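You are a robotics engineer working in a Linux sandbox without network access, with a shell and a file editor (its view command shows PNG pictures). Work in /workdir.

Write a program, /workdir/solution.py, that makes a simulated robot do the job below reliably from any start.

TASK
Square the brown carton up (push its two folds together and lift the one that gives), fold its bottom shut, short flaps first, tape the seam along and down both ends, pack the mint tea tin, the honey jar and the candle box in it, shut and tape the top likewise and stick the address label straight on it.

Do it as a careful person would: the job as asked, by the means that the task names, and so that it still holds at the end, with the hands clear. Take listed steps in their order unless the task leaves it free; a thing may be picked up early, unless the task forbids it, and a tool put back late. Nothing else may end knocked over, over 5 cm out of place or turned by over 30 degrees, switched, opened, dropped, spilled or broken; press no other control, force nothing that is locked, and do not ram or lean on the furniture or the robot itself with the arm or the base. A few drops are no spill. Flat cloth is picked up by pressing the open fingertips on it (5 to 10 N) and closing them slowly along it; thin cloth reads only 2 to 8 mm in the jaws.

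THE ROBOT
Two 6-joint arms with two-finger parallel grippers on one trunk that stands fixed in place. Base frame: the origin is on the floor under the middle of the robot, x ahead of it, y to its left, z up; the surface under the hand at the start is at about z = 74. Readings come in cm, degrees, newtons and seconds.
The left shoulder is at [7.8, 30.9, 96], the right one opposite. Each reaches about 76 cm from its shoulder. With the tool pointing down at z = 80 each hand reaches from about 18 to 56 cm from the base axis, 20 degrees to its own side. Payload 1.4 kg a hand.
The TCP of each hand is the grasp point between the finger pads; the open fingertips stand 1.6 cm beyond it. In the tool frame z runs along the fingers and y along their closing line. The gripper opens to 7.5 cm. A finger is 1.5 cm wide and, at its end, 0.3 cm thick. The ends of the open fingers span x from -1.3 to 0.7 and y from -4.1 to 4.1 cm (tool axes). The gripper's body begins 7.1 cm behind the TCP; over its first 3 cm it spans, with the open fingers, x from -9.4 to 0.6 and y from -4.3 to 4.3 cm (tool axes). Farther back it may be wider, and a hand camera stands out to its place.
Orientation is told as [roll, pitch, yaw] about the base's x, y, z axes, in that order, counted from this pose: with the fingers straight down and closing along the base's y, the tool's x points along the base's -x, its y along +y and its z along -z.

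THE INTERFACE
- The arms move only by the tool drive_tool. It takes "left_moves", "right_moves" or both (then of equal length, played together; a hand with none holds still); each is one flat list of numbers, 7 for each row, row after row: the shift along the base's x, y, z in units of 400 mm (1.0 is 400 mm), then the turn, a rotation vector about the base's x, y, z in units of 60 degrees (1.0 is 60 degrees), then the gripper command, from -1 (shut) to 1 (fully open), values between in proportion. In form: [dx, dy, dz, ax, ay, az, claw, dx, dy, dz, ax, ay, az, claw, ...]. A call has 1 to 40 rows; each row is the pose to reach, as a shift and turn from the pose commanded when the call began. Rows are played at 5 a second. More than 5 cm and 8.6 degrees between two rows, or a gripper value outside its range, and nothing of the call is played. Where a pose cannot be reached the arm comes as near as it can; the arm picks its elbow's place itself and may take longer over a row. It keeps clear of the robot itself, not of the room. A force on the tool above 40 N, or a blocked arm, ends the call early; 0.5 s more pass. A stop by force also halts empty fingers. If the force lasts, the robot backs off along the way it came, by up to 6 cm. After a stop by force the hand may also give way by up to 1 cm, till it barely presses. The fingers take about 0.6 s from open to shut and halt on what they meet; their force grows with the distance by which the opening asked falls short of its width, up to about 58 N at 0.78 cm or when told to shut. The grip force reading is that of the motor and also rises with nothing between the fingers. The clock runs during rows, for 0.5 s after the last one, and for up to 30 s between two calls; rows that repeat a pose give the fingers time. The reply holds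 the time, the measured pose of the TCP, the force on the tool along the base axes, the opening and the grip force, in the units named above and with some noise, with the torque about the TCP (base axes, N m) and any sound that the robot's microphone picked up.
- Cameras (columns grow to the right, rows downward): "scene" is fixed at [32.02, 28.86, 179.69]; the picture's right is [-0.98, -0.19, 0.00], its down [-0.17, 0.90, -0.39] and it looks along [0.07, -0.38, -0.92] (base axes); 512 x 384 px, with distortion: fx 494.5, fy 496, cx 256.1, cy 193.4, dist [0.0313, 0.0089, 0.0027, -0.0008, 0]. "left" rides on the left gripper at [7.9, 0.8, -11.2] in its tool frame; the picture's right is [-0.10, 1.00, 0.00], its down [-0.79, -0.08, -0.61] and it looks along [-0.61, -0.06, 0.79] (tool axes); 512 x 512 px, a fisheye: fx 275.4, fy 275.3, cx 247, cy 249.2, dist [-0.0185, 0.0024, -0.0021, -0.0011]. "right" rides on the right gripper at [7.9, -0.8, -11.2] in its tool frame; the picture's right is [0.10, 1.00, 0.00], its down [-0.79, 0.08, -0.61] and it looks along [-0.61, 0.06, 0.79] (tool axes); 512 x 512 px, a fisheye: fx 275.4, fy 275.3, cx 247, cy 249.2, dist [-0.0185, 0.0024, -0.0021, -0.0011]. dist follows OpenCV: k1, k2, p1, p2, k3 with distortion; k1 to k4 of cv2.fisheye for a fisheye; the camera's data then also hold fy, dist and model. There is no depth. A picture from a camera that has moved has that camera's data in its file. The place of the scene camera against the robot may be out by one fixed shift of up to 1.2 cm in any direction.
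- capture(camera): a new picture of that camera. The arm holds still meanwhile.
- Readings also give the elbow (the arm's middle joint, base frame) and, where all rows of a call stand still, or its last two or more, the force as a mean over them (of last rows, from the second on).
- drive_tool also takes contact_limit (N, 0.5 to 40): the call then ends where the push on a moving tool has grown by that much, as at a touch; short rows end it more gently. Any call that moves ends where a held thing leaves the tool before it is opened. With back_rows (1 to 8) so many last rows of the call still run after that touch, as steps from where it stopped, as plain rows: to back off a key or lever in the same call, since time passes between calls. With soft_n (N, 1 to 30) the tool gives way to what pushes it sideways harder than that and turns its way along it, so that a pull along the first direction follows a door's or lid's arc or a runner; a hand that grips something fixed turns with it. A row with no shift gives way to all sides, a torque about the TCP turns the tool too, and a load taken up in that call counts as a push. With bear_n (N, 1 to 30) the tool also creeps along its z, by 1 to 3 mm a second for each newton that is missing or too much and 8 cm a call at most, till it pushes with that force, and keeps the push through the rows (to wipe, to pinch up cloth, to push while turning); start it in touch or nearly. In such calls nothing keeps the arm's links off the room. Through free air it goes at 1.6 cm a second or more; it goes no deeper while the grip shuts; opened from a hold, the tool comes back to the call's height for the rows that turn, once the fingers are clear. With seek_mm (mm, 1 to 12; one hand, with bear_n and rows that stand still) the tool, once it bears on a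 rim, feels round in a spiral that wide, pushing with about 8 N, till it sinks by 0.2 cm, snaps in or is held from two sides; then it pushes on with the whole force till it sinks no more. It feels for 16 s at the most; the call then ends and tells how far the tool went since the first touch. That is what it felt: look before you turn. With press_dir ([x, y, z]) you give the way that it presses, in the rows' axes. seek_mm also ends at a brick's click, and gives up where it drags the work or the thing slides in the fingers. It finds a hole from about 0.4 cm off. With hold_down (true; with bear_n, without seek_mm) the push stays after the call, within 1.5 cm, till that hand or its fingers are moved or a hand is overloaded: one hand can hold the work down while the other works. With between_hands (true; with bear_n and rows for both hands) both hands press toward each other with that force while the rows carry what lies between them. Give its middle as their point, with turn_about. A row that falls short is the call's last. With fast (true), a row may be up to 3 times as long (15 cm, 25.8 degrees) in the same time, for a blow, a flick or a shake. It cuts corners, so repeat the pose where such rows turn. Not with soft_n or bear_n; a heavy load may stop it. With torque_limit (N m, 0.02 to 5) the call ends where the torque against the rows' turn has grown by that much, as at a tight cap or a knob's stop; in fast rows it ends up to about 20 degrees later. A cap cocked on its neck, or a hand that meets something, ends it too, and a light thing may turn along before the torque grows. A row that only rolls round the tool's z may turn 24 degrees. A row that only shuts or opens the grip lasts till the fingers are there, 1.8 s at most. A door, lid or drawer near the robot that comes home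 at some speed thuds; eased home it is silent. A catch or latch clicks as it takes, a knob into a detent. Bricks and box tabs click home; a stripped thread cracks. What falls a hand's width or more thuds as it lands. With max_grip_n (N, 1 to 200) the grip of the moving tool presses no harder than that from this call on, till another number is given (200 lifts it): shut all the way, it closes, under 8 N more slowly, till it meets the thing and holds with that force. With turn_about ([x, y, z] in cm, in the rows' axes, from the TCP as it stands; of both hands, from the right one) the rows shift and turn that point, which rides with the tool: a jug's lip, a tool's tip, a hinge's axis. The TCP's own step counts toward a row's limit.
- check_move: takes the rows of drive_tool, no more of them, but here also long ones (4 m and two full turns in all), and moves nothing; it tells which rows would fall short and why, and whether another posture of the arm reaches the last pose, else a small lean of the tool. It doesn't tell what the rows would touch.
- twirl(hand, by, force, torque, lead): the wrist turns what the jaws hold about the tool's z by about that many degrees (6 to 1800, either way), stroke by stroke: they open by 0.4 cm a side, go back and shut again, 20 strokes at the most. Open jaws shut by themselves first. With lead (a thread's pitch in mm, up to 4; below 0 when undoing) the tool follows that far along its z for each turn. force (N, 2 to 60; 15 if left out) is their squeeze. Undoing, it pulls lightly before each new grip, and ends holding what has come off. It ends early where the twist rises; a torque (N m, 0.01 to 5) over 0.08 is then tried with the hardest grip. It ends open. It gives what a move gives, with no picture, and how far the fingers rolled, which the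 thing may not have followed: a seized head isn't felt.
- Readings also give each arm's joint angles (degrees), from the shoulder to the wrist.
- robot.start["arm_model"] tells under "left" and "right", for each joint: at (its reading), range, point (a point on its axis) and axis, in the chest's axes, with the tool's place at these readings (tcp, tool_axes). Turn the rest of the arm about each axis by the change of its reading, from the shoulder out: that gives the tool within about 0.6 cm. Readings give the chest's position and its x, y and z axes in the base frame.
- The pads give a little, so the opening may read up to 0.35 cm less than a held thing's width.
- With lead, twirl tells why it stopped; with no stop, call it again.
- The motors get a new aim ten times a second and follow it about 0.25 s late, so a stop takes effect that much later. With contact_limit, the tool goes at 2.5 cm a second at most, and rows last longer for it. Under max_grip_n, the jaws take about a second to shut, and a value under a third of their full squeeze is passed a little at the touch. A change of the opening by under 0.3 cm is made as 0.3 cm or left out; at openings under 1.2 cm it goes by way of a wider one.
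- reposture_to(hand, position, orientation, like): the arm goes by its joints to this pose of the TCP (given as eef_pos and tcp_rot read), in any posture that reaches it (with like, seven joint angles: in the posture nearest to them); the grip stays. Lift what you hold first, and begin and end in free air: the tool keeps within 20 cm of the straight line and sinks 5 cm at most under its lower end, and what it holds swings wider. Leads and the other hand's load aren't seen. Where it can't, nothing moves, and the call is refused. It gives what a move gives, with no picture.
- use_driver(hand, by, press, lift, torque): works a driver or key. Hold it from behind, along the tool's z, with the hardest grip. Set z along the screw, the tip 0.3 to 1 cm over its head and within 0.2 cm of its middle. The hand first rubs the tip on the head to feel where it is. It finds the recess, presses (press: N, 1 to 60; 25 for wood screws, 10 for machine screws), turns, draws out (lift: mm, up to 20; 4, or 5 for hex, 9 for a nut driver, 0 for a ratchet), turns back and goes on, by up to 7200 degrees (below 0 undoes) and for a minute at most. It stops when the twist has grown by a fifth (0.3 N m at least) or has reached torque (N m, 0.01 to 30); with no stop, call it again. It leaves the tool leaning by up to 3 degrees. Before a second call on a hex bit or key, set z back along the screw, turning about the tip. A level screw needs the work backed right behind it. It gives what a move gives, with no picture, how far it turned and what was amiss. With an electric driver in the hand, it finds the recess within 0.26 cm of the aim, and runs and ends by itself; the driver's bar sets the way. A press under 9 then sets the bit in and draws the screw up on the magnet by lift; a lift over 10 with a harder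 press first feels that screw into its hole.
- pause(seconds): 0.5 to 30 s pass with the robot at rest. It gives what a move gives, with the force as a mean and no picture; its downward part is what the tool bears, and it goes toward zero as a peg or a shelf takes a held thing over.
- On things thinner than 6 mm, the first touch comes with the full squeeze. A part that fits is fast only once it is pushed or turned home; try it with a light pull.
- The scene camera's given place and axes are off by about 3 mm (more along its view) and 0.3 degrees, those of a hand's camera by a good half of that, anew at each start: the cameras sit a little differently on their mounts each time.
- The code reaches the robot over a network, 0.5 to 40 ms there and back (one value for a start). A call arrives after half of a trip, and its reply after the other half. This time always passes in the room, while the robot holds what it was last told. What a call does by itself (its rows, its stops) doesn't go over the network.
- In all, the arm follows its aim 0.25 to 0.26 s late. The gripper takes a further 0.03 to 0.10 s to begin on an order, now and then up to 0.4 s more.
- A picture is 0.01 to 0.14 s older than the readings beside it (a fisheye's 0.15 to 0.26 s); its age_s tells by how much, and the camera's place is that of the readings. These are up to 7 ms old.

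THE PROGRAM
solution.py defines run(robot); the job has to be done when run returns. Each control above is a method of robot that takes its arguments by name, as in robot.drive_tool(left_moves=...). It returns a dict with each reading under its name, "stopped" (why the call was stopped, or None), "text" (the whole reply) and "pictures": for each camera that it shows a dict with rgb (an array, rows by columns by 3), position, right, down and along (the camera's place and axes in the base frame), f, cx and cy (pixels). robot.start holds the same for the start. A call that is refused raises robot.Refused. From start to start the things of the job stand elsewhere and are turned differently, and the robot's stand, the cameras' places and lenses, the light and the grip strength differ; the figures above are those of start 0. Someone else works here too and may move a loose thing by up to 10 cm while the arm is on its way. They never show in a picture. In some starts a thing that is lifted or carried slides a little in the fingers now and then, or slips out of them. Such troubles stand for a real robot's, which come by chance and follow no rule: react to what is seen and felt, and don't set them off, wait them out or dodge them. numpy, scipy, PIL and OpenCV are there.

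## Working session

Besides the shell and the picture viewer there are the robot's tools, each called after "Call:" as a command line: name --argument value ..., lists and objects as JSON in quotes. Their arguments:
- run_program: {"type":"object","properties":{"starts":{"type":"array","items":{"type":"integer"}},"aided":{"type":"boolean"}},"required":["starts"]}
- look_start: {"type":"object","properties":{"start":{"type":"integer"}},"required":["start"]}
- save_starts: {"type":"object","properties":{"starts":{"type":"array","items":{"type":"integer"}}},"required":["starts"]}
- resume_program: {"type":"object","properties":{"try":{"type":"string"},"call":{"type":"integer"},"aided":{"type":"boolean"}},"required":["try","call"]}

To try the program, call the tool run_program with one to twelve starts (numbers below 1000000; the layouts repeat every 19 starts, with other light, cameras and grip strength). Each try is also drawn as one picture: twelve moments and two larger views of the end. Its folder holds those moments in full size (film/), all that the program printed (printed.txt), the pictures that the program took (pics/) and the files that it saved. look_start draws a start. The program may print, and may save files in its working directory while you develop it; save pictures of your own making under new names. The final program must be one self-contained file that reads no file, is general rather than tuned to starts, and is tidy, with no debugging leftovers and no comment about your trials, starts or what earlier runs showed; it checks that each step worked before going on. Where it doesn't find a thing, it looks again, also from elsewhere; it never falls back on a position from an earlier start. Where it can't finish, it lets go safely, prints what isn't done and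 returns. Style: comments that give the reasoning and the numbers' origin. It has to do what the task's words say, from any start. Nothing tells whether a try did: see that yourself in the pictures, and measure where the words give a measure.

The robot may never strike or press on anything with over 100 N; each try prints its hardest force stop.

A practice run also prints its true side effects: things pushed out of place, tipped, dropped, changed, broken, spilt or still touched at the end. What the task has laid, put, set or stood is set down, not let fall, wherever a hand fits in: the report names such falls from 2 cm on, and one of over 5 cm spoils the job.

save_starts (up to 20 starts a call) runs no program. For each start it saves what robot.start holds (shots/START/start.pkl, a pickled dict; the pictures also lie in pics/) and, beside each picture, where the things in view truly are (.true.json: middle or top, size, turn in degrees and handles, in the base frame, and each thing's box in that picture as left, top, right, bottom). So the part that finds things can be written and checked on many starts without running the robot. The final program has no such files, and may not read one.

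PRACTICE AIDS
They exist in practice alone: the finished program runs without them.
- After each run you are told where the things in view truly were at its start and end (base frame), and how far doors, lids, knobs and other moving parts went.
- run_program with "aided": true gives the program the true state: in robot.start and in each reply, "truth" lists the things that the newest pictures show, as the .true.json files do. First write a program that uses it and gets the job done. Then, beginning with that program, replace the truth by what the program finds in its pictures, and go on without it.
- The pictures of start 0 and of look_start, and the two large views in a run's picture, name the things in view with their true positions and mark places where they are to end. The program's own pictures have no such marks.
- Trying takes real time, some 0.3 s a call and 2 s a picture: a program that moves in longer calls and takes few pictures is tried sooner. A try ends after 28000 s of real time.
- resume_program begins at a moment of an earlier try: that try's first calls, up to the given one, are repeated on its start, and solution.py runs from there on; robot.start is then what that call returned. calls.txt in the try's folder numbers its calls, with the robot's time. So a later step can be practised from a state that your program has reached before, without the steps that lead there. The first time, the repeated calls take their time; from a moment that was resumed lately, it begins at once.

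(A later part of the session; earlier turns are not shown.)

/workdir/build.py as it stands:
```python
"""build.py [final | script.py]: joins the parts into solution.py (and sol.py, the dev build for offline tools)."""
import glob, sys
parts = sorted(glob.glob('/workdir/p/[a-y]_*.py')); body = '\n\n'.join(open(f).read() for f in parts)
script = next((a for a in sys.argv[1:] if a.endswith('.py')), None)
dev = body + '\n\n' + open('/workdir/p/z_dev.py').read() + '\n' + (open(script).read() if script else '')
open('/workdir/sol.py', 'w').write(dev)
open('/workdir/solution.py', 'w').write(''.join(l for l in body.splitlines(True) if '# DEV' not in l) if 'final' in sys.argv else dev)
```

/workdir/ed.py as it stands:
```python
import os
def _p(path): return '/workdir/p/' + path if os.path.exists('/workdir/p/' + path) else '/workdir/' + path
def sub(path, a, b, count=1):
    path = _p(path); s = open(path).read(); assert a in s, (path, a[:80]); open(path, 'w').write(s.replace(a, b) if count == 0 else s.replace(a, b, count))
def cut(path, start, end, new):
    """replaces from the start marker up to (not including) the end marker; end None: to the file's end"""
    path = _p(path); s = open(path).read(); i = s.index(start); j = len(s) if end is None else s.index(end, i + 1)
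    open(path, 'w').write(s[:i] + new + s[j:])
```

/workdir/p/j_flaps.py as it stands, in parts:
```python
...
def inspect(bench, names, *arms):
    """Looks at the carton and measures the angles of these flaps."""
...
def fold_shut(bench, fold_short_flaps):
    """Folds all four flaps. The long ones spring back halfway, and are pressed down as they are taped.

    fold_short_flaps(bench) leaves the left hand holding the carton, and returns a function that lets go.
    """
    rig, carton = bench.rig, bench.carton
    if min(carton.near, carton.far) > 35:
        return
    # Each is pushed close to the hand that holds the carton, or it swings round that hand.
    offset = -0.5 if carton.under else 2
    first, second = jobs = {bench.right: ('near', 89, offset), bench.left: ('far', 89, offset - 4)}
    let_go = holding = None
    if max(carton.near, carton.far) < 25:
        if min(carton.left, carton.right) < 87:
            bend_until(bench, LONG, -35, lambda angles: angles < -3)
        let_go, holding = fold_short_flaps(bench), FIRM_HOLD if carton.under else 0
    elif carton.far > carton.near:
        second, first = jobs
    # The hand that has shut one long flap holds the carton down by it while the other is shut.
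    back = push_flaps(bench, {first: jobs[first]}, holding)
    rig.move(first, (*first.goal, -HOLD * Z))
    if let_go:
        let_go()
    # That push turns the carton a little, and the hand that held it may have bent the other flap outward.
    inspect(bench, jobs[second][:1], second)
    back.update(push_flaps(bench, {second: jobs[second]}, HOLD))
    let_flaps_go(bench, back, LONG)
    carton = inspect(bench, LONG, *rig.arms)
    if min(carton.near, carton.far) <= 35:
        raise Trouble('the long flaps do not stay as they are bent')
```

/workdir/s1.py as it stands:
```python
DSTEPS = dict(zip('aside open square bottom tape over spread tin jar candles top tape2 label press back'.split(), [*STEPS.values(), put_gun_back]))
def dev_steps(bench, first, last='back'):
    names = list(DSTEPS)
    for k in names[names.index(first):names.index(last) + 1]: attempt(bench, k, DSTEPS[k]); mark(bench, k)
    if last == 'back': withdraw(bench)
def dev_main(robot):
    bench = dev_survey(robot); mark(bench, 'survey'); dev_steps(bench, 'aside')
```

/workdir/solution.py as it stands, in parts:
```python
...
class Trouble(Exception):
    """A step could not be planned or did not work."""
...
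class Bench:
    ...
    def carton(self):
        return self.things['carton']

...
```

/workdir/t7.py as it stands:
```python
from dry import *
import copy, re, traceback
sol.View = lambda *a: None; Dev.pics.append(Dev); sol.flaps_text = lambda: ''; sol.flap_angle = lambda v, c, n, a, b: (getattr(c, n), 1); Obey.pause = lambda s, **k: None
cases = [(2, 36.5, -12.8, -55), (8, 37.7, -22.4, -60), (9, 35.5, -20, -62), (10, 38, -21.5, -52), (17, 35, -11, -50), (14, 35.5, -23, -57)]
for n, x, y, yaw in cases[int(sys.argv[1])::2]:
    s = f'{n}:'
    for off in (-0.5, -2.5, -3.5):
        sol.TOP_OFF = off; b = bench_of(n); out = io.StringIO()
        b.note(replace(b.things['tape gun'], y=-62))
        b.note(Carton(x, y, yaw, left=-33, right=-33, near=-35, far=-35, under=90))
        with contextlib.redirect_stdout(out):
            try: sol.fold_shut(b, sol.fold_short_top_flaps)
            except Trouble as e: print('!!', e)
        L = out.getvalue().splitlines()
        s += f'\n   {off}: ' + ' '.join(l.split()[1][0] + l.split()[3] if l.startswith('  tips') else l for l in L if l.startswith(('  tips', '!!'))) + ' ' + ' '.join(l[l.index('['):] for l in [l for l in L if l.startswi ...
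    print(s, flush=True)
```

```bash
cd /workdir && cat > /tmp/e.py <<'EOF'
import sys; sys.path.insert(0, '/workdir')
from ed import *
sub('j_flaps.py', "offset = -0.5 if carton.under else 2", "offset = -1.5 if carton.under else 2")
sub('j_flaps.py', """    inspect(bench, jobs[second][:1], second)
""", """    yaw = bench.carton.yaw
    if abs(inspect(bench, jobs[second][:1], second).yaw - yaw) > 20:
        raise Trouble('the carton has swung round the hand that held it')
""")
EOF
python3 /tmp/e.py && python3 build.py s1.py && python3 t2.py top 9 && python3 build.py final && python3 lint.py && cp solution.py final_152.py && cp -r p p_bak_152 && diff final_151.py solution.py
```

```text
9 59s  @37,-25,-92(0) @34,-63,10(0) asid| @37,-26,-91(0) 17/12 open| @36,-23,-58(13) 14 12 3 14 2 squa| @36,-24,-58(13) @36,-23,-58(13) 7 3/2 bott| @36,-24,-58(13) 0 1 tape| @36,-24,-58(13) 0 @36,-13,-55(0) 4 over| @36,-13,-56(0) 1/5 spre| @36,-13,-55(0) @36,-22,-56(0) 30 1 29 1 1 tin| @36,-12,-55(0) @37,-21,-56(0) 6 4 8 3 3 jar| @36,-13,-55(0) @37,-21,-55(0) 15 184 14 169 13 cand| @36,-13,-56(0) @37,-22,-55(0) 3/17 top|
unused globals []
2898 lines 145233 bytes; >120: 133 >140: 0 >150: 0 139
[(2858, "print(f'An attempt to find all things failed: {trouble}.')"), (2875, "print(f'An attempt to {name} failed: {trouble}.')"), (2886, "print(f'Nothing is done: {trouble}.')"), (2894, 'print(f\'Not done: {", ".join(list(steps)[number:])}. Reason:')]
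2200c2200
<     offset = -0.5 if carton.under else 2
---
>     offset = -1.5 if carton.under else 2
2215c2215,2217
<     inspect(bench, jobs[second][:1], second)
---
>     yaw = bench.carton.yaw
>     if abs(inspect(bench, jobs[second][:1], second).yaw - yaw) > 20:
>         raise Trouble('the carton has swung round the hand that held it')
```

```bash
cd /workdir && sed -i 's/offset = -1.5 if carton.under/offset = TOP_OFF if carton.under/' p/j_flaps.py && python3 build.py s1.py && cp p_bak_152/j_flaps.py p/j_flaps.py && cp final_152.py solution.py && sed -i 's/^cases = .*/cases = [(9, 37, -22, -55), (2, 37, -22, -55), (9, 36, -13, -56), (2, 36, -13, -55), (10, 38.5, -20, -53), (14, 36, -22, -52), (6, 38, -12, -58), (12, 37, -24, -56), (3, 39, -14, -50), (5, 35, -14, -60)]/; s/(-0.5, -2.5, -3.5)/(-0.5, -1.5)/' t7.py && (python3 t7.py 0 > /tmp/a0.txt 2>&1 & python3 t7.py 1 > /tmp/a1.txt 2>&1; wait); cat /tmp/a0.txt /tmp/a1.txt
```

```text
9:
   -0.5: l9 r28 l9 r28 r4 l5 [[0.51, -0.39, -0.77], [0.51, -0.39, -0.77]] [[0.15, 0.48, -0.87], [0.33, 0.37, -0.87]]
   -1.5: l9 r28 l9 r28 r4 l4 [[0.51, -0.39, -0.77], [0.51, -0.39, -0.77]] [[0.33, 0.37, -0.87], [0.33, 0.37, -0.87]]
9:
   -0.5: l8 r24 l9 r23 r5 l3 [[0.51, -0.39, -0.77], [0.51, -0.39, -0.77]] [[0.46, 0.2, -0.87], [0.46, 0.2, -0.87]]
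   -1.5: l8 r24 l9 r23 r5 l3 [[0.51, -0.39, -0.77], [0.51, -0.39, -0.77]] [[0.46, 0.2, -0.87], [0.46, 0.2, -0.87]]
10:
   -0.5: l10 r19 l10 r19 r3 l3 [[0.51, -0.39, -0.77], [0.51, -0.39, -0.77]] [[0.35, 0.54, -0.77], [0.33, 0.37, -0.87]]
   -1.5: l10 r19 l10 r19 r4 l3 [[0.51, -0.39, -0.77], [0.51, -0.39, -0.77]] [[0.33, 0.37, -0.87], [0.33, 0.37, -0.87]]
6:
   -0.5: l8 r9 l8 r21 r4 l3 [[-0.1, -0.86, -0.5], [-0.05, -0.5, -0.87]] [[0.31, 0.81, -0.5], [0.31, 0.81, -0.5]]
   -1.5: l8 r9 l8 r21 r7 l3 [[-0.1, -0.86, -0.5], [-0.05, -0.5, -0.87]] [[0.33, 0.37, -0.87], [0.33, 0.37, -0.87]]
3:
   -0.5: l7 r18 l7 r18 r3 l3 [[0.16, -0.75, -0.64], [0.16, -0.62, -0.77]] [[0.35, 0.54, -0.77], [0.33, 0.37, -0.87]]
   -1.5: l7 r18 l7 r18 r6 l2 [[0.16, -0.75, -0.64], [0.16, -0.62, -0.77]] [[0.35, 0.54, -0.77], [0.33, 0.37, -0.87]]
2:
   -0.5: l9 r18 l9 r18 r4 l3 [[0.51, -0.39, -0.77], [0.51, -0.39, -0.77]] [[0.33, 0.37, -0.87], [0.33, 0.37, -0.87]]
   -1.5: l9 r18 l9 r18 r4 l3 [[0.51, -0.39, -0.77], [0.51, -0.39, -0.77]] [[0.33, 0.37, -0.87], [0.33, 0.37, -0.87]]
2:
   -0.5: l9 r14 l9 r14 r5 l3 [[0.51, -0.39, -0.77], [0.51, -0.39, -0.77]] [[0.46, 0.2, -0.87], [0.46, 0.2, -0.87]]
   -1.5: l9 r14 l9 r14 r5 l3 [[0.51, -0.39, -0.77], [0.51, -0.39, -0.77]] [[0.46, 0.2, -0.87], [0.46, 0.2, -0.87]]
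14:
   -0.5: l9 r26 l8 r26 r4 l3 [[0.16, -0.75, -0.64], [0.16, -0.62, -0.77]] [[0.33, 0.37, -0.87], [0.33, 0.37, -0.87]]
   -1.5: l9 r26 l8 r26 r6 l2 [[0.16, -0.75, -0.64], [0.16, -0.62, -0.77]] [[0.33, 0.37, -0.87], [0.33, 0.37, -0.87]]
12:
   -0.5: l9 r16 l9 r16 r4 l3 [[0.51, -0.39, -0.77], [0.51, -0.39, -0.77]] [[0.15, 0.48, -0.87], [0.33, 0.37, -0.87]]
   -1.5: l9 r16 l9 r16 r4 l3 [[0.51, -0.39, -0.77], [0.51, -0.39, -0.77]] [[0.33, 0.37, -0.87], [0.33, 0.37, -0.87]]
5:
   -0.5: l8 r10 l8 r10 r7 l3 [[-0.1, -0.86, -0.5], [-0.25, -0.43, -0.87]] [[0.33, 0.37, -0.87], [0.33, 0.37, -0.87]]
   -1.5: l8 r10 l8 r10 r8 l3 [[-0.1, -0.86, -0.5], [-0.25, -0.43, -0.87]] [[0.33, 0.37, -0.87], [0.33, 0.37, -0.87]]
```

```bash
cd /workdir && python3 build.py final && cmp solution.py final_152.py && echo same
```

```text
same
```

Call:
run_program --starts '[4044,4045,4046,4047,4048,4049,4050,4051,4052]'

```text
start 4044: the program ran to its end; ended at 1645 s after 1621 calls; force stops 0; side effects: none; picture: runs/152_start4044/film.png
truly, at the start (base frame, cm): brown carton middle [32.5, -11.0, 74.2], turned -90.0 degrees; mint tea tin middle [26.5, 24.4, 78.0], turned -90.0 degrees; brown carton inside top [28.3, -11.0, 81.8], turned -90.0 degrees; honey jar middle [26.5, 17.0, 77.8], turned -90.0 degrees; candle box middle [26.5, 9.6, 77.1], turned 0.0 degrees; address label middle [44.4, 17.0, 81.5], turned -90.0 degrees; brown carton left wall middle [32.5, -7.5, 74.8], turned to 2.0 degrees (shut 90.0, open 0.0); gift tray middle [26.5, 17.0, 74.7], turned -90.0 degrees; brown carton left bottom flap middle [24.3, -7.5, 74.8], turned to 0.0 degrees (shut 90.0, open 0.0); brown carton front bottom flap middle [23.9, -11.0, 74.2], turned to 0.0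 degrees (shut 90.0, open 0.0); brown carton left top flap middle [40.8, -7.5, 74.8], turned to 0.0 degrees (shut 90.0, open 0.0); brown carton front top flap middle [41.2, -11.0, 74.2], turned to 0.0 degrees (shut 90.0, open 0.0); label feeder middle [47.0, 17.0, 77.7], turned -90.0 degrees; brown carton back wall middle [32.5, -26.0, 75.1], turned to 178.0 degrees (shut 90.0, open 0.0); brown carton back bottom flap middle [23.9, -26.0, 75.1], turned to 0.0 degrees (shut 90.0, open 0.0); brown carton back top flap middle [41.2, -26.0, 75.1], turned to 0.0 degrees (shut 90.0, open 0.0)
truly, at the end (base frame, cm): brown carton middle [44.2, -15.5, 79.0], turned -57.0 degrees; address label middle [35.6, -20.4, 84.1], turned -146.0 degrees; red tape gun middle [36.0, -49.9, 76.9], turned 1.0 degrees; brown carton back top flap middle [34.9, -22.3, 83.8], turned to 90.1 degrees (shut 90.0, open 0.0); brown carton right top flap middle [41.9, -26.2, 82.9], turned to 97.1 degrees (shut 90.0, open 0.0); brown carton back wall middle [31.7, -24.4, 79.0], turned to 92.5 degrees (shut 90.0, open 0.0); brown carton right wall middle [44.1, -29.3, 79.0], turned to 87.5 degrees (shut 90.0, open 0.0); brown carton front top flap middle [41.0, -17.6, 83.8], turned to 89.6 degrees (shut 90.0, open 0.0); brown carton left top flap middle [34.0, -13.7, 83.4], turned to 89.8 degrees (shut 90.0, open 0.0); gift tray middle [26.5, 17.0, 74.7], turned -90.0 degrees; label feeder middle [47.0, 17.0, 77.7], turned -90.0 degrees; brown carton left wall middle [31.8, -10.6, 79.0], turned to 87.5 degrees (shut 90.0, open 0.0)
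truly, parts that move: brown carton left wall turns from 90 (shut) to 0 (open) degrees: 2 at the start, 2 to 135 on the way, 87.5 at the end; brown carton left bottom flap turns from 90 (shut) to 0 (open) degrees: 0 at the start, 0 to 154.4 on the way, 89.7 at the end; brown carton front bottom flap turns from 90 (shut) to 0 (open) degrees: 0 at the start, -53 to 90.4 on the way, 90 at the end; brown carton left top flap turns from 90 (shut) to 0 (open) degrees: 0 at the start, -59.5 to 106.3 on the way, 89.8 at the end; brown carton front top flap turns from 90 (shut) to 0 (open) degrees: 0 at the start, -59.6 to 90.3 on the way, 89.6 at the end; brown carton back wall turns from 90 (shut) to 0 (open) degrees: 178 at the start, 45 to 178 on the way, 92.5 at the end; brown carton back bottom flap turns from 90 (shut) to 0 (open) degrees: 0 at the start, -52.3 to 90.5 on the way, 90 at the end; brown carton back top flap turns from 90 (shut) to 0 (open) degrees: 0 at the start, -63.7 to 90.5 on the way, 90.1 at the end
An attempt to lay the label on failed: the fingers caught the feeder with the label.

start 4045: the program ran to its end; ended at 1682 s after 1669 calls; force stops 0; side effects: none; picture: runs/152_start4045/film.png
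truly, at the start (base frame, cm): brown carton middle [49.4, -17.7, 74.2], turned -72.0 degrees; mint tea tin middle [50.4, 8.8, 78.0], turned 177.0 degrees; brown carton inside top [45.4, -19.1, 81.8], turned -72.0 degrees; honey jar middle [43.0, 9.2, 77.8], turned 177.0 degrees; candle box middle [35.6, 9.6, 77.1], turned -93.0 degrees; address label middle [61.5, 13.9, 81.5], turned -84.0 degrees; brown carton left bottom flap middle [40.5, -17.0, 74.8], turned to 0.0 degrees (shut 90.0, open 0.0); brown carton front bottom flap middle [41.2, -20.5, 74.2], turned to 0.0 degrees (shut 90.0, open 0.0); brown carton left wall middle [48.3, -14.4, 74.8], turned to 2.0 degrees (shut 90.0, open 0.0); brown carton back bottom flap middle [46.0, -34.7, 75.1], turned to 0.0 degrees (shut 90.0, open 0.0); brown carton back wall middle [54.2, -32.0, 75.1], turned to 178.0 degrees (shut 90.0, open 0.0); brown carton left top flap middle [56.1, -11.8, 74.8], turned to 0.0 degrees (shut 90.0, open 0.0); brown carton front top flap middle [57.6, -15.0, 74.2], turned to 0.0 degrees (shut 90.0, open 0.0); brown carton back top flap middle [62.3, -29.2, 75.1], turned to 0.0 degrees (shut 90.0, open 0.0); gift tray middle [43.0, 9.2, 74.7], turned 177.0 degrees; red tape gun middle [49.1, -50.7, 76.9], turned -1.0 degrees
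truly, at the end (base frame, cm): brown carton middle [45.6, -14.1, 79.0], turned -55.0 degrees; address label middle [37.1, -19.4, 84.2], turned -145.0 degrees; brown carton back top flap middle [36.4, -21.1, 83.8], turned to 90.1 degrees (shut 90.0, open 0.0); brown carton right top flap middle [43.5, -24.9, 82.8], turned to 98.7 degrees (shut 90.0, open 0.0); brown carton back wall middle [33.3, -23.3, 79.0], turned to 92.5 degrees (shut 90.0, open 0.0); brown carton right wall middle [45.8, -27.9, 79.0], turned to 87.5 degrees (shut 90.0, open 0.0); red tape gun middle [49.4, -51.3, 76.9], turned -1.0 degrees; brown carton front top flap middle [42.4, -16.2, 83.9], turned to 88.8 degrees (shut 90.0, open 0.0); brown carton left top flap middle [35.4, -12.5, 83.4], turned to 89.8 degrees (shut 90.0, open 0.0); brown carton left wall middle [33.1, -9.5, 79.0], turned to 87.5 degrees (shut 90.0, open 0.0)
truly, parts that move: brown carton left bottom flap turns from 90 (shut) to 0 (open) degrees: 0 at the start, -2.5 to 151.1 on the way, 89.7 at the end; brown carton front bottom flap turns from 90 (shut) to 0 (open) degrees: 0 at the start, -55.4 to 90.4 on the way, 90 at the end; brown carton left wall turns from 90 (shut) to 0 (open) degrees: 2 at the start, 2 to 135 on the way, 87.5 at the end; brown carton back bottom flap turns from 90 (shut) to 0 (open) degrees: 0 at the start, -50.8 to 90.4 on the way, 90 at the end; brown carton back wall turns from 90 (shut) to 0 (open) degrees: 178 at the start, 45 to 178 on the way, 92.5 at the end; brown carton left top flap turns from 90 (shut) to 0 (open) degrees: 0 at the start, -69.7 to 104.9 on the way, 89.8 at the end; brown carton front top flap turns from 90 (shut) to 0 (open) degrees: 0 at the start, -58.8 to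 90.3 on the way, 88.8 at the end; brown carton back top flap turns from 90 (shut) to 0 (open) degrees: 0 at the start, -73.4 to 90.6 on the way, 90.1 at the end
An attempt to pack the candle box failed: stopped in row 5 (right hand): the held thing left the tool; the commanded pose is now the measured one.

start 4046: the program ran to its end; ended at 1838 s after 1842 calls; force stops 0; side effects: none; picture: runs/152_start4046/film.png
truly, at the start (base frame, cm): brown carton middle [40.7, -8.1, 74.2], turned -85.0 degrees; mint tea tin middle [31.5, 24.4, 78.0], turned -90.0 degrees; brown carton inside top [36.5, -8.5, 81.8], turned -85.0 degrees; honey jar middle [31.5, 17.0, 77.8], turned -90.0 degrees; candle box middle [31.5, 9.6, 77.1], turned 0.0 degrees; address label middle [49.4, 17.0, 81.5], turned -90.0 degrees; gift tray middle [31.5, 17.0, 74.7], turned -90.0 degrees; brown carton front bottom flap middle [32.1, -8.8, 74.2], turned to 0.0 degrees (shut 90.0, open 0.0); brown carton left bottom flap middle [32.2, -5.3, 74.8], turned to 0.0 degrees (shut 90.0, open 0.0); brown carton left wall middle [40.4, -4.6, 74.8], turned to 2.0 degrees (shut 90.0, open 0.0); brown carton back bottom flap middle [33.3, -23.8, 75.1], turned to 0.0 degrees (shut 90.0, open 0.0); brown carton back wall middle [41.9, -23.1, 75.1], turned to 178.0 degrees (shut 90.0, open 0.0); label feeder middle [52.0, 17.0, 77.7], turned -90.0 degrees; brown carton right bottom flap middle [34.0, -27.2, 74.4], turned to -0.0 degrees (shut 90.0, open 0.0); brown carton left top flap middle [48.7, -4.0, 74.8], turned to 0.0 degrees (shut 90.0, open 0.0); brown carton front top flap middle [49.3, -7.4, 74.2], turned to 0.0 degrees (shut 90.0, open 0.0)
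truly, at the end (base frame, cm): brown carton middle [45.6, -15.0, 79.0], turned -57.0 degrees; address label middle [36.7, -20.6, 84.1], turned -147.0 degrees; brown carton back top flap middle [36.2, -21.7, 83.8], turned to 90.1 degrees (shut 90.0, open 0.0); brown carton right top flap middle [43.2, -25.7, 82.9], turned to 97.6 degrees (shut 90.0, open 0.0); brown carton back wall middle [33.0, -23.8, 79.0], turned to 92.2 degrees (shut 90.0, open 0.0); red tape gun middle [41.2, -49.8, 76.9], turned 1.0 degrees; brown carton right wall middle [45.3, -28.8, 79.0], turned to 87.8 degrees (shut 90.0, open 0.0); brown carton front top flap middle [42.4, -17.1, 83.8], turned to 89.4 degrees (shut 90.0, open 0.0); brown carton left top flap middle [35.4, -13.2, 83.4], turned to 89.8 degrees (shut 90.0, open 0.0); brown carton left wall middle [33.2, -10.0, 79.0], turned to 87.8 degrees (shut 90.0, open 0.0); gift tray middle [31.5, 17.0, 74.7], turned -90.0 degrees
truly, parts that move: brown carton front bottom flap turns from 90 (shut) to 0 (open) degrees: 0 at the start, -50.5 to 90.5 on the way, 89.9 at the end; brown carton left bottom flap turns from 90 (shut) to 0 (open) degrees: 0 at the start, -2.1 to 156.9 on the way, 89.7 at the end; brown carton left wall turns from 90 (shut) to 0 (open) degrees: 2 at the start, 2 to 135 on the way, 87.8 at the end; brown carton back bottom flap turns from 90 (shut) to 0 (open) degrees: 0 at the start, -56.5 to 90.6 on the way, 90 at the end; brown carton back wall turns from 90 (shut) to 0 (open) degrees: 178 at the start, 45 to 178 on the way, 92.2 at the end; brown carton right bottom flap turns from 90 (shut) to 0 (open) degrees: -0 at the start, -1.1 to 165 on the way, 96.4 at the end; brown carton left top flap turns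 from 90 (shut) to 0 (open) degrees: 0 at the start, -56.8 to 106 on the way, 89.8 at the end; brown carton front top flap turns from 90 (shut) to 0 (open) degrees: 0 at the start, -66.2 to 89.4 on the way, 89.4 at the end
An attempt to tape its bottom failed: the tape gun does not roll along the carton.
An attempt to pack the mint tea tin failed: stopped in row 8 (left hand): the held thing left the tool; the commanded pose is now the measured one.

start 4047: the program ran to its end; ended at 1553 s after 1574 calls; force stops 0; side effects: none; picture: runs/152_start4047/film.png
truly, at the start (base frame, cm): brown carton middle [40.9, -18.6, 74.2], turned -93.0 degrees; mint tea tin middle [34.6, 16.5, 78.0], turned -92.0 degrees; brown carton inside top [36.7, -18.4, 81.8], turned -93.0 degrees; honey jar middle [34.4, 9.1, 77.8], turned -92.0 degrees; candle box middle [34.1, 1.7, 77.1], turned -2.0 degrees; address label middle [53.9, 17.1, 81.5], turned -107.0 degrees; brown carton front bottom flap middle [32.3, -18.1, 74.2], turned to 0.0 degrees (shut 90.0, open 0.0); brown carton left bottom flap middle [32.8, -14.7, 74.8], turned to 0.0 degrees (shut 90.0, open 0.0); brown carton back bottom flap middle [31.4, -33.1, 75.1], turned to 0.0 degrees (shut 90.0, open 0.0); brown carton left wall middle [41.1, -15.1, 74.8], turned to 2.0 degrees (shut 90.0, open 0.0); brown carton back wall middle [40.0, -33.6, 75.1], turned to 178.0 degrees (shut 90.0, open 0.0); brown carton left top flap middle [49.3, -15.6, 74.8], turned to 0.0 degrees (shut 90.0, open 0.0); brown carton front top flap middle [49.5, -19.1, 74.2], turned to 0.0 degrees (shut 90.0, open 0.0); brown carton back top flap middle [48.6, -34.1, 75.1], turned to 0.0 degrees (shut 90.0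, open 0.0); gift tray middle [34.4, 9.1, 74.7], turned -92.0 degrees; red tape gun middle [44.3, -52.2, 76.9], turned -7.0 degrees
truly, at the end (base frame, cm): brown carton middle [43.8, -14.7, 79.0], turned -56.0 degrees; address label middle [34.6, -20.9, 84.0], turned -147.0 degrees; brown carton back top flap middle [34.6, -21.7, 83.8], turned to 90.1 degrees (shut 90.0, open 0.0); brown carton right top flap middle [41.6, -25.5, 82.9], turned to 97.0 degrees (shut 90.0, open 0.0); brown carton back wall middle [31.4, -23.9, 79.0], turned to 92.3 degrees (shut 90.0, open 0.0); red tape gun middle [44.4, -52.1, 76.9], turned -6.0 degrees; brown carton right wall middle [43.9, -28.6, 79.0], turned to 87.7 degrees (shut 90.0, open 0.0); brown carton front top flap middle [40.6, -16.9, 83.8], turned to 89.8 degrees (shut 90.0, open 0.0); brown carton left top flap middle [33.6, -13.1, 83.4], turned to 89.8 degrees (shut 90.0, open 0.0); brown carton back bottom flap middle [34.6, -21.7, 74.2], turned to 90.0 degrees (shut 90.0, open 0.0); brown carton left wall middle [31.3, -10.1, 79.0], turned to 87.7 degrees (shut 90.0, open 0.0)
truly, parts that move: brown carton front bottom flap turns from 90 (shut) to 0 (open) degrees: 0 at the start, -53.4 to 90.4 on the way, 90 at the end; brown carton left bottom flap turns from 90 (shut) to 0 (open) degrees: 0 at the start, 0 to 153.1 on the way, 89.7 at the end; brown carton back bottom flap turns from 90 (shut) to 0 (open) degrees: 0 at the start, -51.9 to 90.5 on the way, 90 at the end; brown carton left wall turns from 90 (shut) to 0 (open) degrees: 2 at the start, 2 to 135 on the way, 87.7 at the end; brown carton back wall turns from 90 (shut) to 0 (open) degrees: 178 at the start, 45 to 178 on the way, 92.3 at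 the end; brown carton left top flap turns from 90 (shut) to 0 (open) degrees: 0 at the start, -62 to 105.7 on the way, 89.8 at the end; brown carton front top flap turns from 90 (shut) to 0 (open) degrees: 0 at the start, -58.8 to 90.3 on the way, 89.8 at the end; brown carton back top flap turns from 90 (shut) to 0 (open) degrees: 0 at the start, -61.4 to 90.5 on the way, 90.1 at the end

start 4048: the program ran to its end; ended at 1776 s after 1741 calls; force stops 0; side effects: none; picture: runs/152_start4048/film.png
truly, at the start (base frame, cm): mint tea tin middle [26.2, 20.3, 78.0], turned -75.0 degrees; brown carton inside top [29.2, -16.3, 81.8], turned -116.0 degrees; honey jar middle [28.1, 13.2, 77.8], turned -75.0 degrees; candle box middle [30.0, 6.0, 77.1], turned 15.0 degrees; address label middle [45.9, 7.9, 81.5], turned -99.0 degrees; gift tray middle [28.1, 13.2, 74.7], turned -75.0 degrees; brown carton left wall middle [34.6, -15.0, 74.8], turned to 2.0 degrees (shut 90.0, open 0.0); brown carton back wall middle [26.3, -31.6, 75.1], turned to 178.0 degrees (shut 90.0, open 0.0); brown carton front top flap middle [40.7, -22.0, 74.2], turned to 0.0 degrees (shut 90.0, open 0.0); brown carton left top flap middle [42.0, -18.7, 74.8], turned to 0.0 degrees (shut 90.0, open 0.0); brown carton back top flap middle [34.1, -35.4, 75.1], turned to 0.0 degrees (shut 90.0, open 0.0); brown carton front bottom flap middle [25.3, -14.3, 74.2], turned to 0.0 degrees (shut 90.0, open 0.0); brown carton left bottom flap middle [27.2, -11.3, 74.8], turned to 0.0 degrees (shut 90.0, open 0.0); brown carton back bottom flap middle [18.6, -27.7, 75.1], turned to 0.0 degrees (shut 90.0, open 0.0); label feeder middle [48.5, 7.6, 77.7], turned -99.0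 degrees; leaflet middle [67.0, -26.2, 87.3], turned -100.0 degrees
truly, at the end (base frame, cm): brown carton middle [43.9, -18.5, 79.0], turned -60.0 degrees; address label middle [34.6, -23.9, 84.1], turned -150.0 degrees; brown carton back top flap middle [34.2, -24.9, 83.8], turned to 90.1 degrees (shut 90.0, open 0.0); brown carton right top flap middle [41.0, -29.1, 82.9], turned to 97.5 degrees (shut 90.0, open 0.0); brown carton back wall middle [30.9, -26.8, 79.0], turned to 92.5 degrees (shut 90.0, open 0.0); brown carton right wall middle [43.0, -32.3, 79.0], turned to 87.5 degrees (shut 90.0, open 0.0); red tape gun middle [36.5, -58.7, 76.9], turned -17.0 degrees; brown carton front top flap middle [40.6, -20.4, 83.9], turned to 89.2 degrees (shut 90.0, open 0.0); brown carton left top flap middle [33.8, -16.2, 83.4], turned to 89.8 degrees (shut 90.0, open 0.0); brown carton left wall middle [31.7, -13.0, 79.0], turned to 87.5 degrees (shut 90.0, open 0.0); gift tray middle [28.1, 13.2, 74.7], turned -75.0 degrees
truly, parts that move: brown carton left wall turns from 90 (shut) to 0 (open) degrees: 2 at the start, 2 to 135 on the way, 87.5 at the end; brown carton back wall turns from 90 (shut) to 0 (open) degrees: 178 at the start, 45 to 178 on the way, 92.5 at the end; brown carton front top flap turns from 90 (shut) to 0 (open) degrees: 0 at the start, -55.9 to 90.3 on the way, 89.2 at the end; brown carton left top flap turns from 90 (shut) to 0 (open) degrees: 0 at the start, -76.2 to 103.4 on the way, 89.8 at the end; brown carton back top flap turns from 90 (shut) to 0 (open) degrees: 0 at the start, -76.3 to 90.5 on the way, 90.1 at the end; brown carton front bottom flap turns from 90 (shut) to 0 (open) degrees: 0 at the start, -50.4 to 90.5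 on the way, 90 at the end; brown carton left bottom flap turns from 90 (shut) to 0 (open) degrees: 0 at the start, 0 to 159.1 on the way, 89.7 at the end; brown carton back bottom flap turns from 90 (shut) to 0 (open) degrees: 0 at the start, -56.3 to 90.5 on the way, 90 at the end
An attempt to square it up failed: the left arm cannot reach [ 44. -22. 102.].
An attempt to pack the honey jar failed: stopped in row 5 (right hand): the held thing left the tool; the commanded pose is now the measured one.

start 4049: the program ran to its end; ended at 1600 s after 1643 calls; force stops 0; side effects: none; picture: runs/152_start4049/film.png
truly, at the start (base frame, cm): brown carton middle [33.2, -12.8, 74.2], turned -94.0 degrees; mint tea tin middle [28.1, 5.7, 78.0], turned 95.0 degrees; brown carton inside top [29.0, -12.5, 81.8], turned -94.0 degrees; honey jar middle [27.5, 13.1, 77.8], turned 95.0 degrees; candle box middle [26.8, 20.5, 77.1], turned -175.0 degrees; address label middle [42.4, 10.8, 81.5], turned -73.0 degrees; gift tray middle [27.5, 13.1, 74.7], turned 95.0 degrees; brown carton left wall middle [33.5, -9.3, 74.8], turned to 2.0 degrees (shut 90.0, open 0.0); brown carton left bottom flap middle [25.3, -8.7, 74.8], turned to 0.0 degrees (shut 90.0, open 0.0); brown carton front bottom flap middle [24.6, -12.2, 74.2], turned to 0.0 degrees (shut 90.0, open 0.0); label feeder middle [44.9, 11.6, 77.7], turned -73.0 degrees; brown carton back wall middle [32.1, -27.8, 75.1], turned to 178.0 degrees (shut 90.0, open 0.0); brown carton left top flap middle [41.7, -9.9, 74.8], turned to 0.0 degrees (shut 90.0, open 0.0); brown carton front top flap middle [41.8, -13.4, 74.2], turned to 0.0 degrees (shut 90.0, open 0.0); brown carton back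 bottom flap middle [23.5, -27.1, 75.1], turned to 0.0 degrees (shut 90.0, open 0.0); brown carton back top flap middle [40.7, -28.4, 75.1], turned to 0.0 degrees (shut 90.0, open 0.0)
truly, at the end (base frame, cm): brown carton middle [44.5, -15.4, 79.0], turned -57.0 degrees; address label middle [36.2, -21.4, 84.1], turned -149.0 degrees; red tape gun middle [35.6, -52.9, 76.9], turned 11.0 degrees; brown carton back top flap middle [35.1, -22.2, 83.8], turned to 90.2 degrees (shut 90.0, open 0.0); brown carton right top flap middle [42.1, -26.1, 82.9], turned to 98.0 degrees (shut 90.0, open 0.0); brown carton back wall middle [31.9, -24.2, 79.0], turned to 92.2 degrees (shut 90.0, open 0.0); brown carton right wall middle [44.3, -29.2, 79.0], turned to 87.8 degrees (shut 90.0, open 0.0); brown carton front top flap middle [41.3, -17.5, 83.9], turned to 89.0 degrees (shut 90.0, open 0.0); brown carton left top flap middle [34.3, -13.6, 83.4], turned to 89.8 degrees (shut 90.0, open 0.0); brown carton left wall middle [32.1, -10.5, 79.0], turned to 87.8 degrees (shut 90.0, open 0.0); gift tray middle [27.5, 13.1, 74.7], turned 95.0 degrees
truly, parts that move: brown carton left wall turns from 90 (shut) to 0 (open) degrees: 2 at the start, 2 to 135 on the way, 87.8 at the end; brown carton left bottom flap turns from 90 (shut) to 0 (open) degrees: 0 at the start, 0 to 153.9 on the way, 89.7 at the end; brown carton front bottom flap turns from 90 (shut) to 0 (open) degrees: 0 at the start, -51.5 to 90.4 on the way, 90 at the end; brown carton back wall turns from 90 (shut) to 0 (open) degrees: 178 at the start, 45 to 178 on the way, 92.2 at the end; brown carton left top flap turns from 90 (shut) to 0 (open) degrees: 0 at the start, -64.2 to 106 on the way, 89.8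 at the end; brown carton front top flap turns from 90 (shut) to 0 (open) degrees: 0 at the start, -42.7 to 89 on the way, 89 at the end; brown carton back bottom flap turns from 90 (shut) to 0 (open) degrees: 0 at the start, -54 to 90.5 on the way, 90 at the end; brown carton back top flap turns from 90 (shut) to 0 (open) degrees: 0 at the start, -63.2 to 90.6 on the way, 90.2 at the end
An attempt to open the carton failed: the carton does not open.

start 4050: the program ran to its end; ended at 1875 s after 1805 calls; force stops 0; side effects: none; picture: runs/152_start4050/film.png
truly, at the start (base frame, cm): mint tea tin middle [31.1, 2.7, 78.0], turned 95.0 degrees; brown carton inside top [33.3, -16.0, 81.8], turned -90.0 degrees; honey jar middle [30.4, 10.1, 77.8], turned 95.0 degrees; candle box middle [29.7, 17.5, 77.1], turned -175.0 degrees; address label middle [49.4, 12.0, 81.5], turned -90.0 degrees; gift tray middle [30.4, 10.1, 74.7], turned 95.0 degrees; brown carton left bottom flap middle [29.3, -12.5, 74.8], turned to 0.0 degrees (shut 90.0, open 0.0); brown carton front bottom flap middle [28.9, -16.0, 74.2], turned to 0.0 degrees (shut 90.0, open 0.0); brown carton left wall middle [37.5, -12.5, 74.8], turned to 2.0 degrees (shut 90.0, open 0.0); brown carton back bottom flap middle [28.9, -31.0, 75.1], turned to 0.0 degrees (shut 90.0, open 0.0); brown carton back wall middle [37.5, -31.0, 75.1], turned to 178.0 degrees (shut 90.0, open 0.0); label feeder middle [52.0, 12.0, 77.7], turned -90.0 degrees; brown carton left top flap middle [45.8, -12.5, 74.8], turned to 0.0 degrees (shut 90.0, open 0.0); brown carton front top flap middle [46.2, -16.0, 74.2], turned to 0.0 degrees (shut 90.0, open 0.0); brown carton back top flap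 middle [46.2, -31.0, 75.1], turned to 0.0 degrees (shut 90.0, open 0.0); leaflet middle [69.0, -20.0, 87.3], turned -90.0 degrees
truly, at the end (base frame, cm): brown carton middle [44.8, -15.2, 79.0], turned -57.0 degrees; address label middle [36.2, -20.3, 84.2], turned -147.0 degrees; brown carton back top flap middle [35.4, -21.9, 83.8], turned to 90.2 degrees (shut 90.0, open 0.0); brown carton right top flap middle [42.5, -25.9, 82.9], turned to 98.0 degrees (shut 90.0, open 0.0); brown carton back wall middle [32.2, -24.0, 79.0], turned to 91.9 degrees (shut 90.0, open 0.0); red tape gun middle [40.7, -55.5, 76.9], turned 0.0 degrees; brown carton right wall middle [44.6, -29.0, 79.0], turned to 88.1 degrees (shut 90.0, open 0.0); brown carton front top flap middle [41.6, -17.3, 83.9], turned to 88.9 degrees (shut 90.0, open 0.0); brown carton left top flap middle [34.6, -13.4, 83.4], turned to 89.8 degrees (shut 90.0, open 0.0); brown carton left wall middle [32.4, -10.3, 79.0], turned to 88.1 degrees (shut 90.0, open 0.0)
truly, parts that move: brown carton left bottom flap turns from 90 (shut) to 0 (open) degrees: 0 at the start, -0.5 to 155.5 on the way, 89.7 at the end; brown carton front bottom flap turns from 90 (shut) to 0 (open) degrees: 0 at the start, -51.9 to 90.5 on the way, 89.9 at the end; brown carton left wall turns from 90 (shut) to 0 (open) degrees: 2 at the start, 2 to 135 on the way, 88.1 at the end; brown carton back bottom flap turns from 90 (shut) to 0 (open) degrees: 0 at the start, -52.5 to 90.4 on the way, 90 at the end; brown carton back wall turns from 90 (shut) to 0 (open) degrees: 178 at the start, 45 to 178 on the way, 91.9 at the end; brown carton left top flap turns from 90 (shut) to 0 (open) degrees: 0 at the start, -64.1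 to 106.5 on the way, 89.8 at the end; brown carton front top flap turns from 90 (shut) to 0 (open) degrees: 0 at the start, -71.6 to 90.3 on the way, 88.9 at the end; brown carton back top flap turns from 90 (shut) to 0 (open) degrees: 0 at the start, -63.1 to 90.6 on the way, 90.2 at the end
An attempt to spread its top flaps failed: the left hand is held up.
An attempt to pack the mint tea tin failed: the mint tea tin does not stay where it is.
An attempt to pack the mint tea tin failed: the mint tea tin does not stay where it is.
An attempt to tape the top failed: stopped in row 1 (right hand): the held thing left the tool; the commanded pose is now the measured one.
An attempt to put the tape gun back failed: stopped in row 5 (right hand): the held thing left the tool; the commanded pose is now the measured one.

start 4051: the program ran to its end; ended at 1627 s after 1644 calls; force stops 0; side effects: none; picture: runs/152_start4051/film.png
truly, at the start (base frame, cm): brown carton middle [39.3, -21.0, 74.2], turned -99.0 degrees; mint tea tin middle [34.9, 15.4, 78.0], turned -81.0 degrees; brown carton inside top [35.1, -20.4, 81.8], turned -99.0 degrees; honey jar middle [36.0, 8.1, 77.8], turned -81.0 degrees; candle box middle [37.1, 0.8, 77.1], turned 9.0 degrees; address label middle [54.2, 9.6, 81.5], turned -85.0 degrees; brown carton left bottom flap middle [31.7, -16.2, 74.8], turned to 0.0 degrees (shut 90.0, open 0.0); brown carton front bottom flap middle [30.7, -19.6, 74.2], turned to 0.0 degrees (shut 90.0, open 0.0); brown carton left wall middle [39.8, -17.6, 74.8], turned to 2.0 degrees (shut 90.0, open 0.0); brown carton back bottom flap middle [28.4, -34.4, 75.1], turned to 0.0 degrees (shut 90.0, open 0.0); brown carton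 back wall middle [36.9, -35.8, 75.1], turned to 178.0 degrees (shut 90.0, open 0.0); brown carton left top flap middle [48.0, -18.9, 74.8], turned to 0.0 degrees (shut 90.0, open 0.0); brown carton front top flap middle [47.8, -22.4, 74.2], turned to 0.0 degrees (shut 90.0, open 0.0); brown carton back top flap middle [45.4, -37.2, 75.1], turned to 0.0 degrees (shut 90.0, open 0.0); gift tray middle [36.0, 8.1, 74.7], turned -81.0 degrees
truly, at the end (base frame, cm): brown carton middle [45.1, -14.3, 79.0], turned -55.0 degrees; address label middle [36.8, -19.5, 84.0], turned -145.0 degrees; brown carton back top flap middle [36.0, -21.4, 83.8], turned to 90.2 degrees (shut 90.0, open 0.0); brown carton right top flap middle [43.1, -25.1, 82.9], turned to 98.4 degrees (shut 90.0, open 0.0); brown carton back wall middle [32.9, -23.5, 79.0], turned to 92.4 degrees (shut 90.0, open 0.0); brown carton right wall middle [45.4, -28.1, 79.0], turned to 87.6 degrees (shut 90.0, open 0.0); red tape gun middle [45.6, -59.7, 76.9], turned 12.0 degrees; brown carton front top flap middle [42.0, -16.5, 83.8], turned to 90.0 degrees (shut 90.0, open 0.0); brown carton left top flap middle [34.9, -12.8, 83.4], turned to 89.9 degrees (shut 90.0, open 0.0); brown carton left wall middle [32.6, -9.7, 79.0], turned to 87.6 degrees (shut 90.0, open 0.0)
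truly, parts that move: brown carton left bottom flap turns from 90 (shut) to 0 (open) degrees: 0 at the start, 0 to 154.2 on the way, 89.7 at the end; brown carton front bottom flap turns from 90 (shut) to 0 (open) degrees: 0 at the start, -52.3 to 90.4 on the way, 90 at the end; brown carton left wall turns from 90 (shut) to 0 (open) degrees: 2 at the start, 2 to 135 on the way, 87.6 at the end; brown carton back bottom flap turns from 90 (shut) to 0 (open) degrees: 0 at the start, -53.9 to 90.5 on the way, 90 at the end; brown carton back wall turns from 90 (shut) to 0 (open) degrees: 178 at the start, 45 to 178 on the way, 92.4 at the end; brown carton left top flap turns from 90 (shut) to 0 (open) degrees: 0 at the start, -61.9 to 105 on the way, 89.9 at the end; brown carton front top flap turns from 90 (shut) to 0 (open) degrees: 0 at the start, -59 to 90.3 on the way, 90 at the end; brown carton back top flap turns from 90 (shut) to 0 (open) degrees: 0 at the start, -65.8 to 90.5 on the way, 90.2 at the end

start 4052: the program ran to its end; ended at 1555 s after 1533 calls; force stops 0; side effects: none; picture: runs/152_start4052/film.png
truly, at the start (base frame, cm): brown carton middle [43.9, -11.3, 74.2], turned -76.0 degrees; mint tea tin middle [36.4, 19.0, 78.0], turned 79.0 degrees; brown carton inside top [39.8, -12.3, 81.8], turned -76.0 degrees; honey jar middle [37.8, 26.3, 77.8], turned 79.0 degrees; candle box middle [39.2, 33.6, 77.1], turned 169.0 degrees; address label middle [54.3, 15.9, 81.5], turned -74.0 degrees; brown carton left bottom flap middle [35.0, -9.9, 74.8], turned to 0.0 degrees (shut 90.0, open 0.0); brown carton front bottom flap middle [35.5, -13.4, 74.2], turned to 0.0 degrees (shut 90.0, open 0.0); gift tray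 middle [37.8, 26.3, 74.7], turned 79.0 degrees; brown carton left wall middle [43.0, -7.9, 74.8], turned to 2.0 degrees (shut 90.0, open 0.0); brown carton left top flap middle [51.0, -5.9, 74.8], turned to 0.0 degrees (shut 90.0, open 0.0); brown carton back bottom flap middle [39.0, -27.9, 75.1], turned to 0.0 degrees (shut 90.0, open 0.0); label feeder middle [56.9, 16.6, 77.7], turned -74.0 degrees; brown carton front top flap middle [52.2, -9.3, 74.2], turned to 0.0 degrees (shut 90.0, open 0.0); brown carton back wall middle [47.4, -25.9, 75.1], turned to 178.0 degrees (shut 90.0, open 0.0); brown carton back top flap middle [55.8, -23.8, 75.1], turned to 0.0 degrees (shut 90.0, open 0.0)
truly, at the end (base frame, cm): brown carton middle [44.3, -14.2, 79.0], turned -55.0 degrees; address label middle [35.6, -20.2, 84.0], turned -145.0 degrees; brown carton back top flap middle [35.1, -21.3, 83.8], turned to 90.2 degrees (shut 90.0, open 0.0); brown carton right top flap middle [42.2, -25.0, 83.0], turned to 97.0 degrees (shut 90.0, open 0.0); brown carton back wall middle [32.0, -23.4, 79.0], turned to 92.3 degrees (shut 90.0, open 0.0); brown carton right wall middle [44.5, -28.0, 79.0], turned to 87.7 degrees (shut 90.0, open 0.0); red tape gun middle [44.9, -55.1, 76.9], turned -1.0 degrees; gift tray middle [37.8, 26.3, 74.7], turned 79.0 degrees; brown carton front top flap middle [41.1, -16.4, 83.8], turned to 90.1 degrees (shut 90.0, open 0.0); brown carton left top flap middle [34.0, -12.7, 83.4], turned to 89.9 degrees (shut 90.0, open 0.0); brown carton back bottom flap middle [35.1, -21.3, 74.2], turned to 90.0 degrees (shut 90.0, open 0.0); brown carton left wall middle [31.7, -9.6, 79.0], turned to 87.7 degrees (shut 90.0, open 0.0)
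truly, parts that move: brown carton left bottom flap turns from 90 (shut) to 0 (open) degrees: 0 at the start, -0.8 to 147.7 on the way, 89.7 at the end; brown carton front bottom flap turns from 90 (shut) to 0 (open) degrees: 0 at the start, -55.7 to 90.4 on the way, 90 at the end; brown carton left wall turns from 90 (shut) to 0 (open) degrees: 2 at the start, 2 to 135 on the way, 87.7 at the end; brown carton left top flap turns from 90 (shut) to 0 (open) degrees: 0 at the start, -60.7 to 104.4 on the way, 89.9 at the end; brown carton back bottom flap turns from 90 (shut) to 0 (open) degrees: 0 at the start, -50 to 90.5 on the way, 90 at the end; brown carton front top flap turns from 90 (shut) to 0 (open) degrees: 0 at the start, -61.9 to 90.1 on the way, 90.1 at the end; brown carton back wall turns from 90 (shut) to 0 (open) degrees: 178 at the start, 45 to 178 on the way, 92.3 at the end; brown carton back top flap turns from 90 (shut) to 0 (open) degrees: 0 at the start, -59 to 90.5 on the way, 90.2 at the end
```

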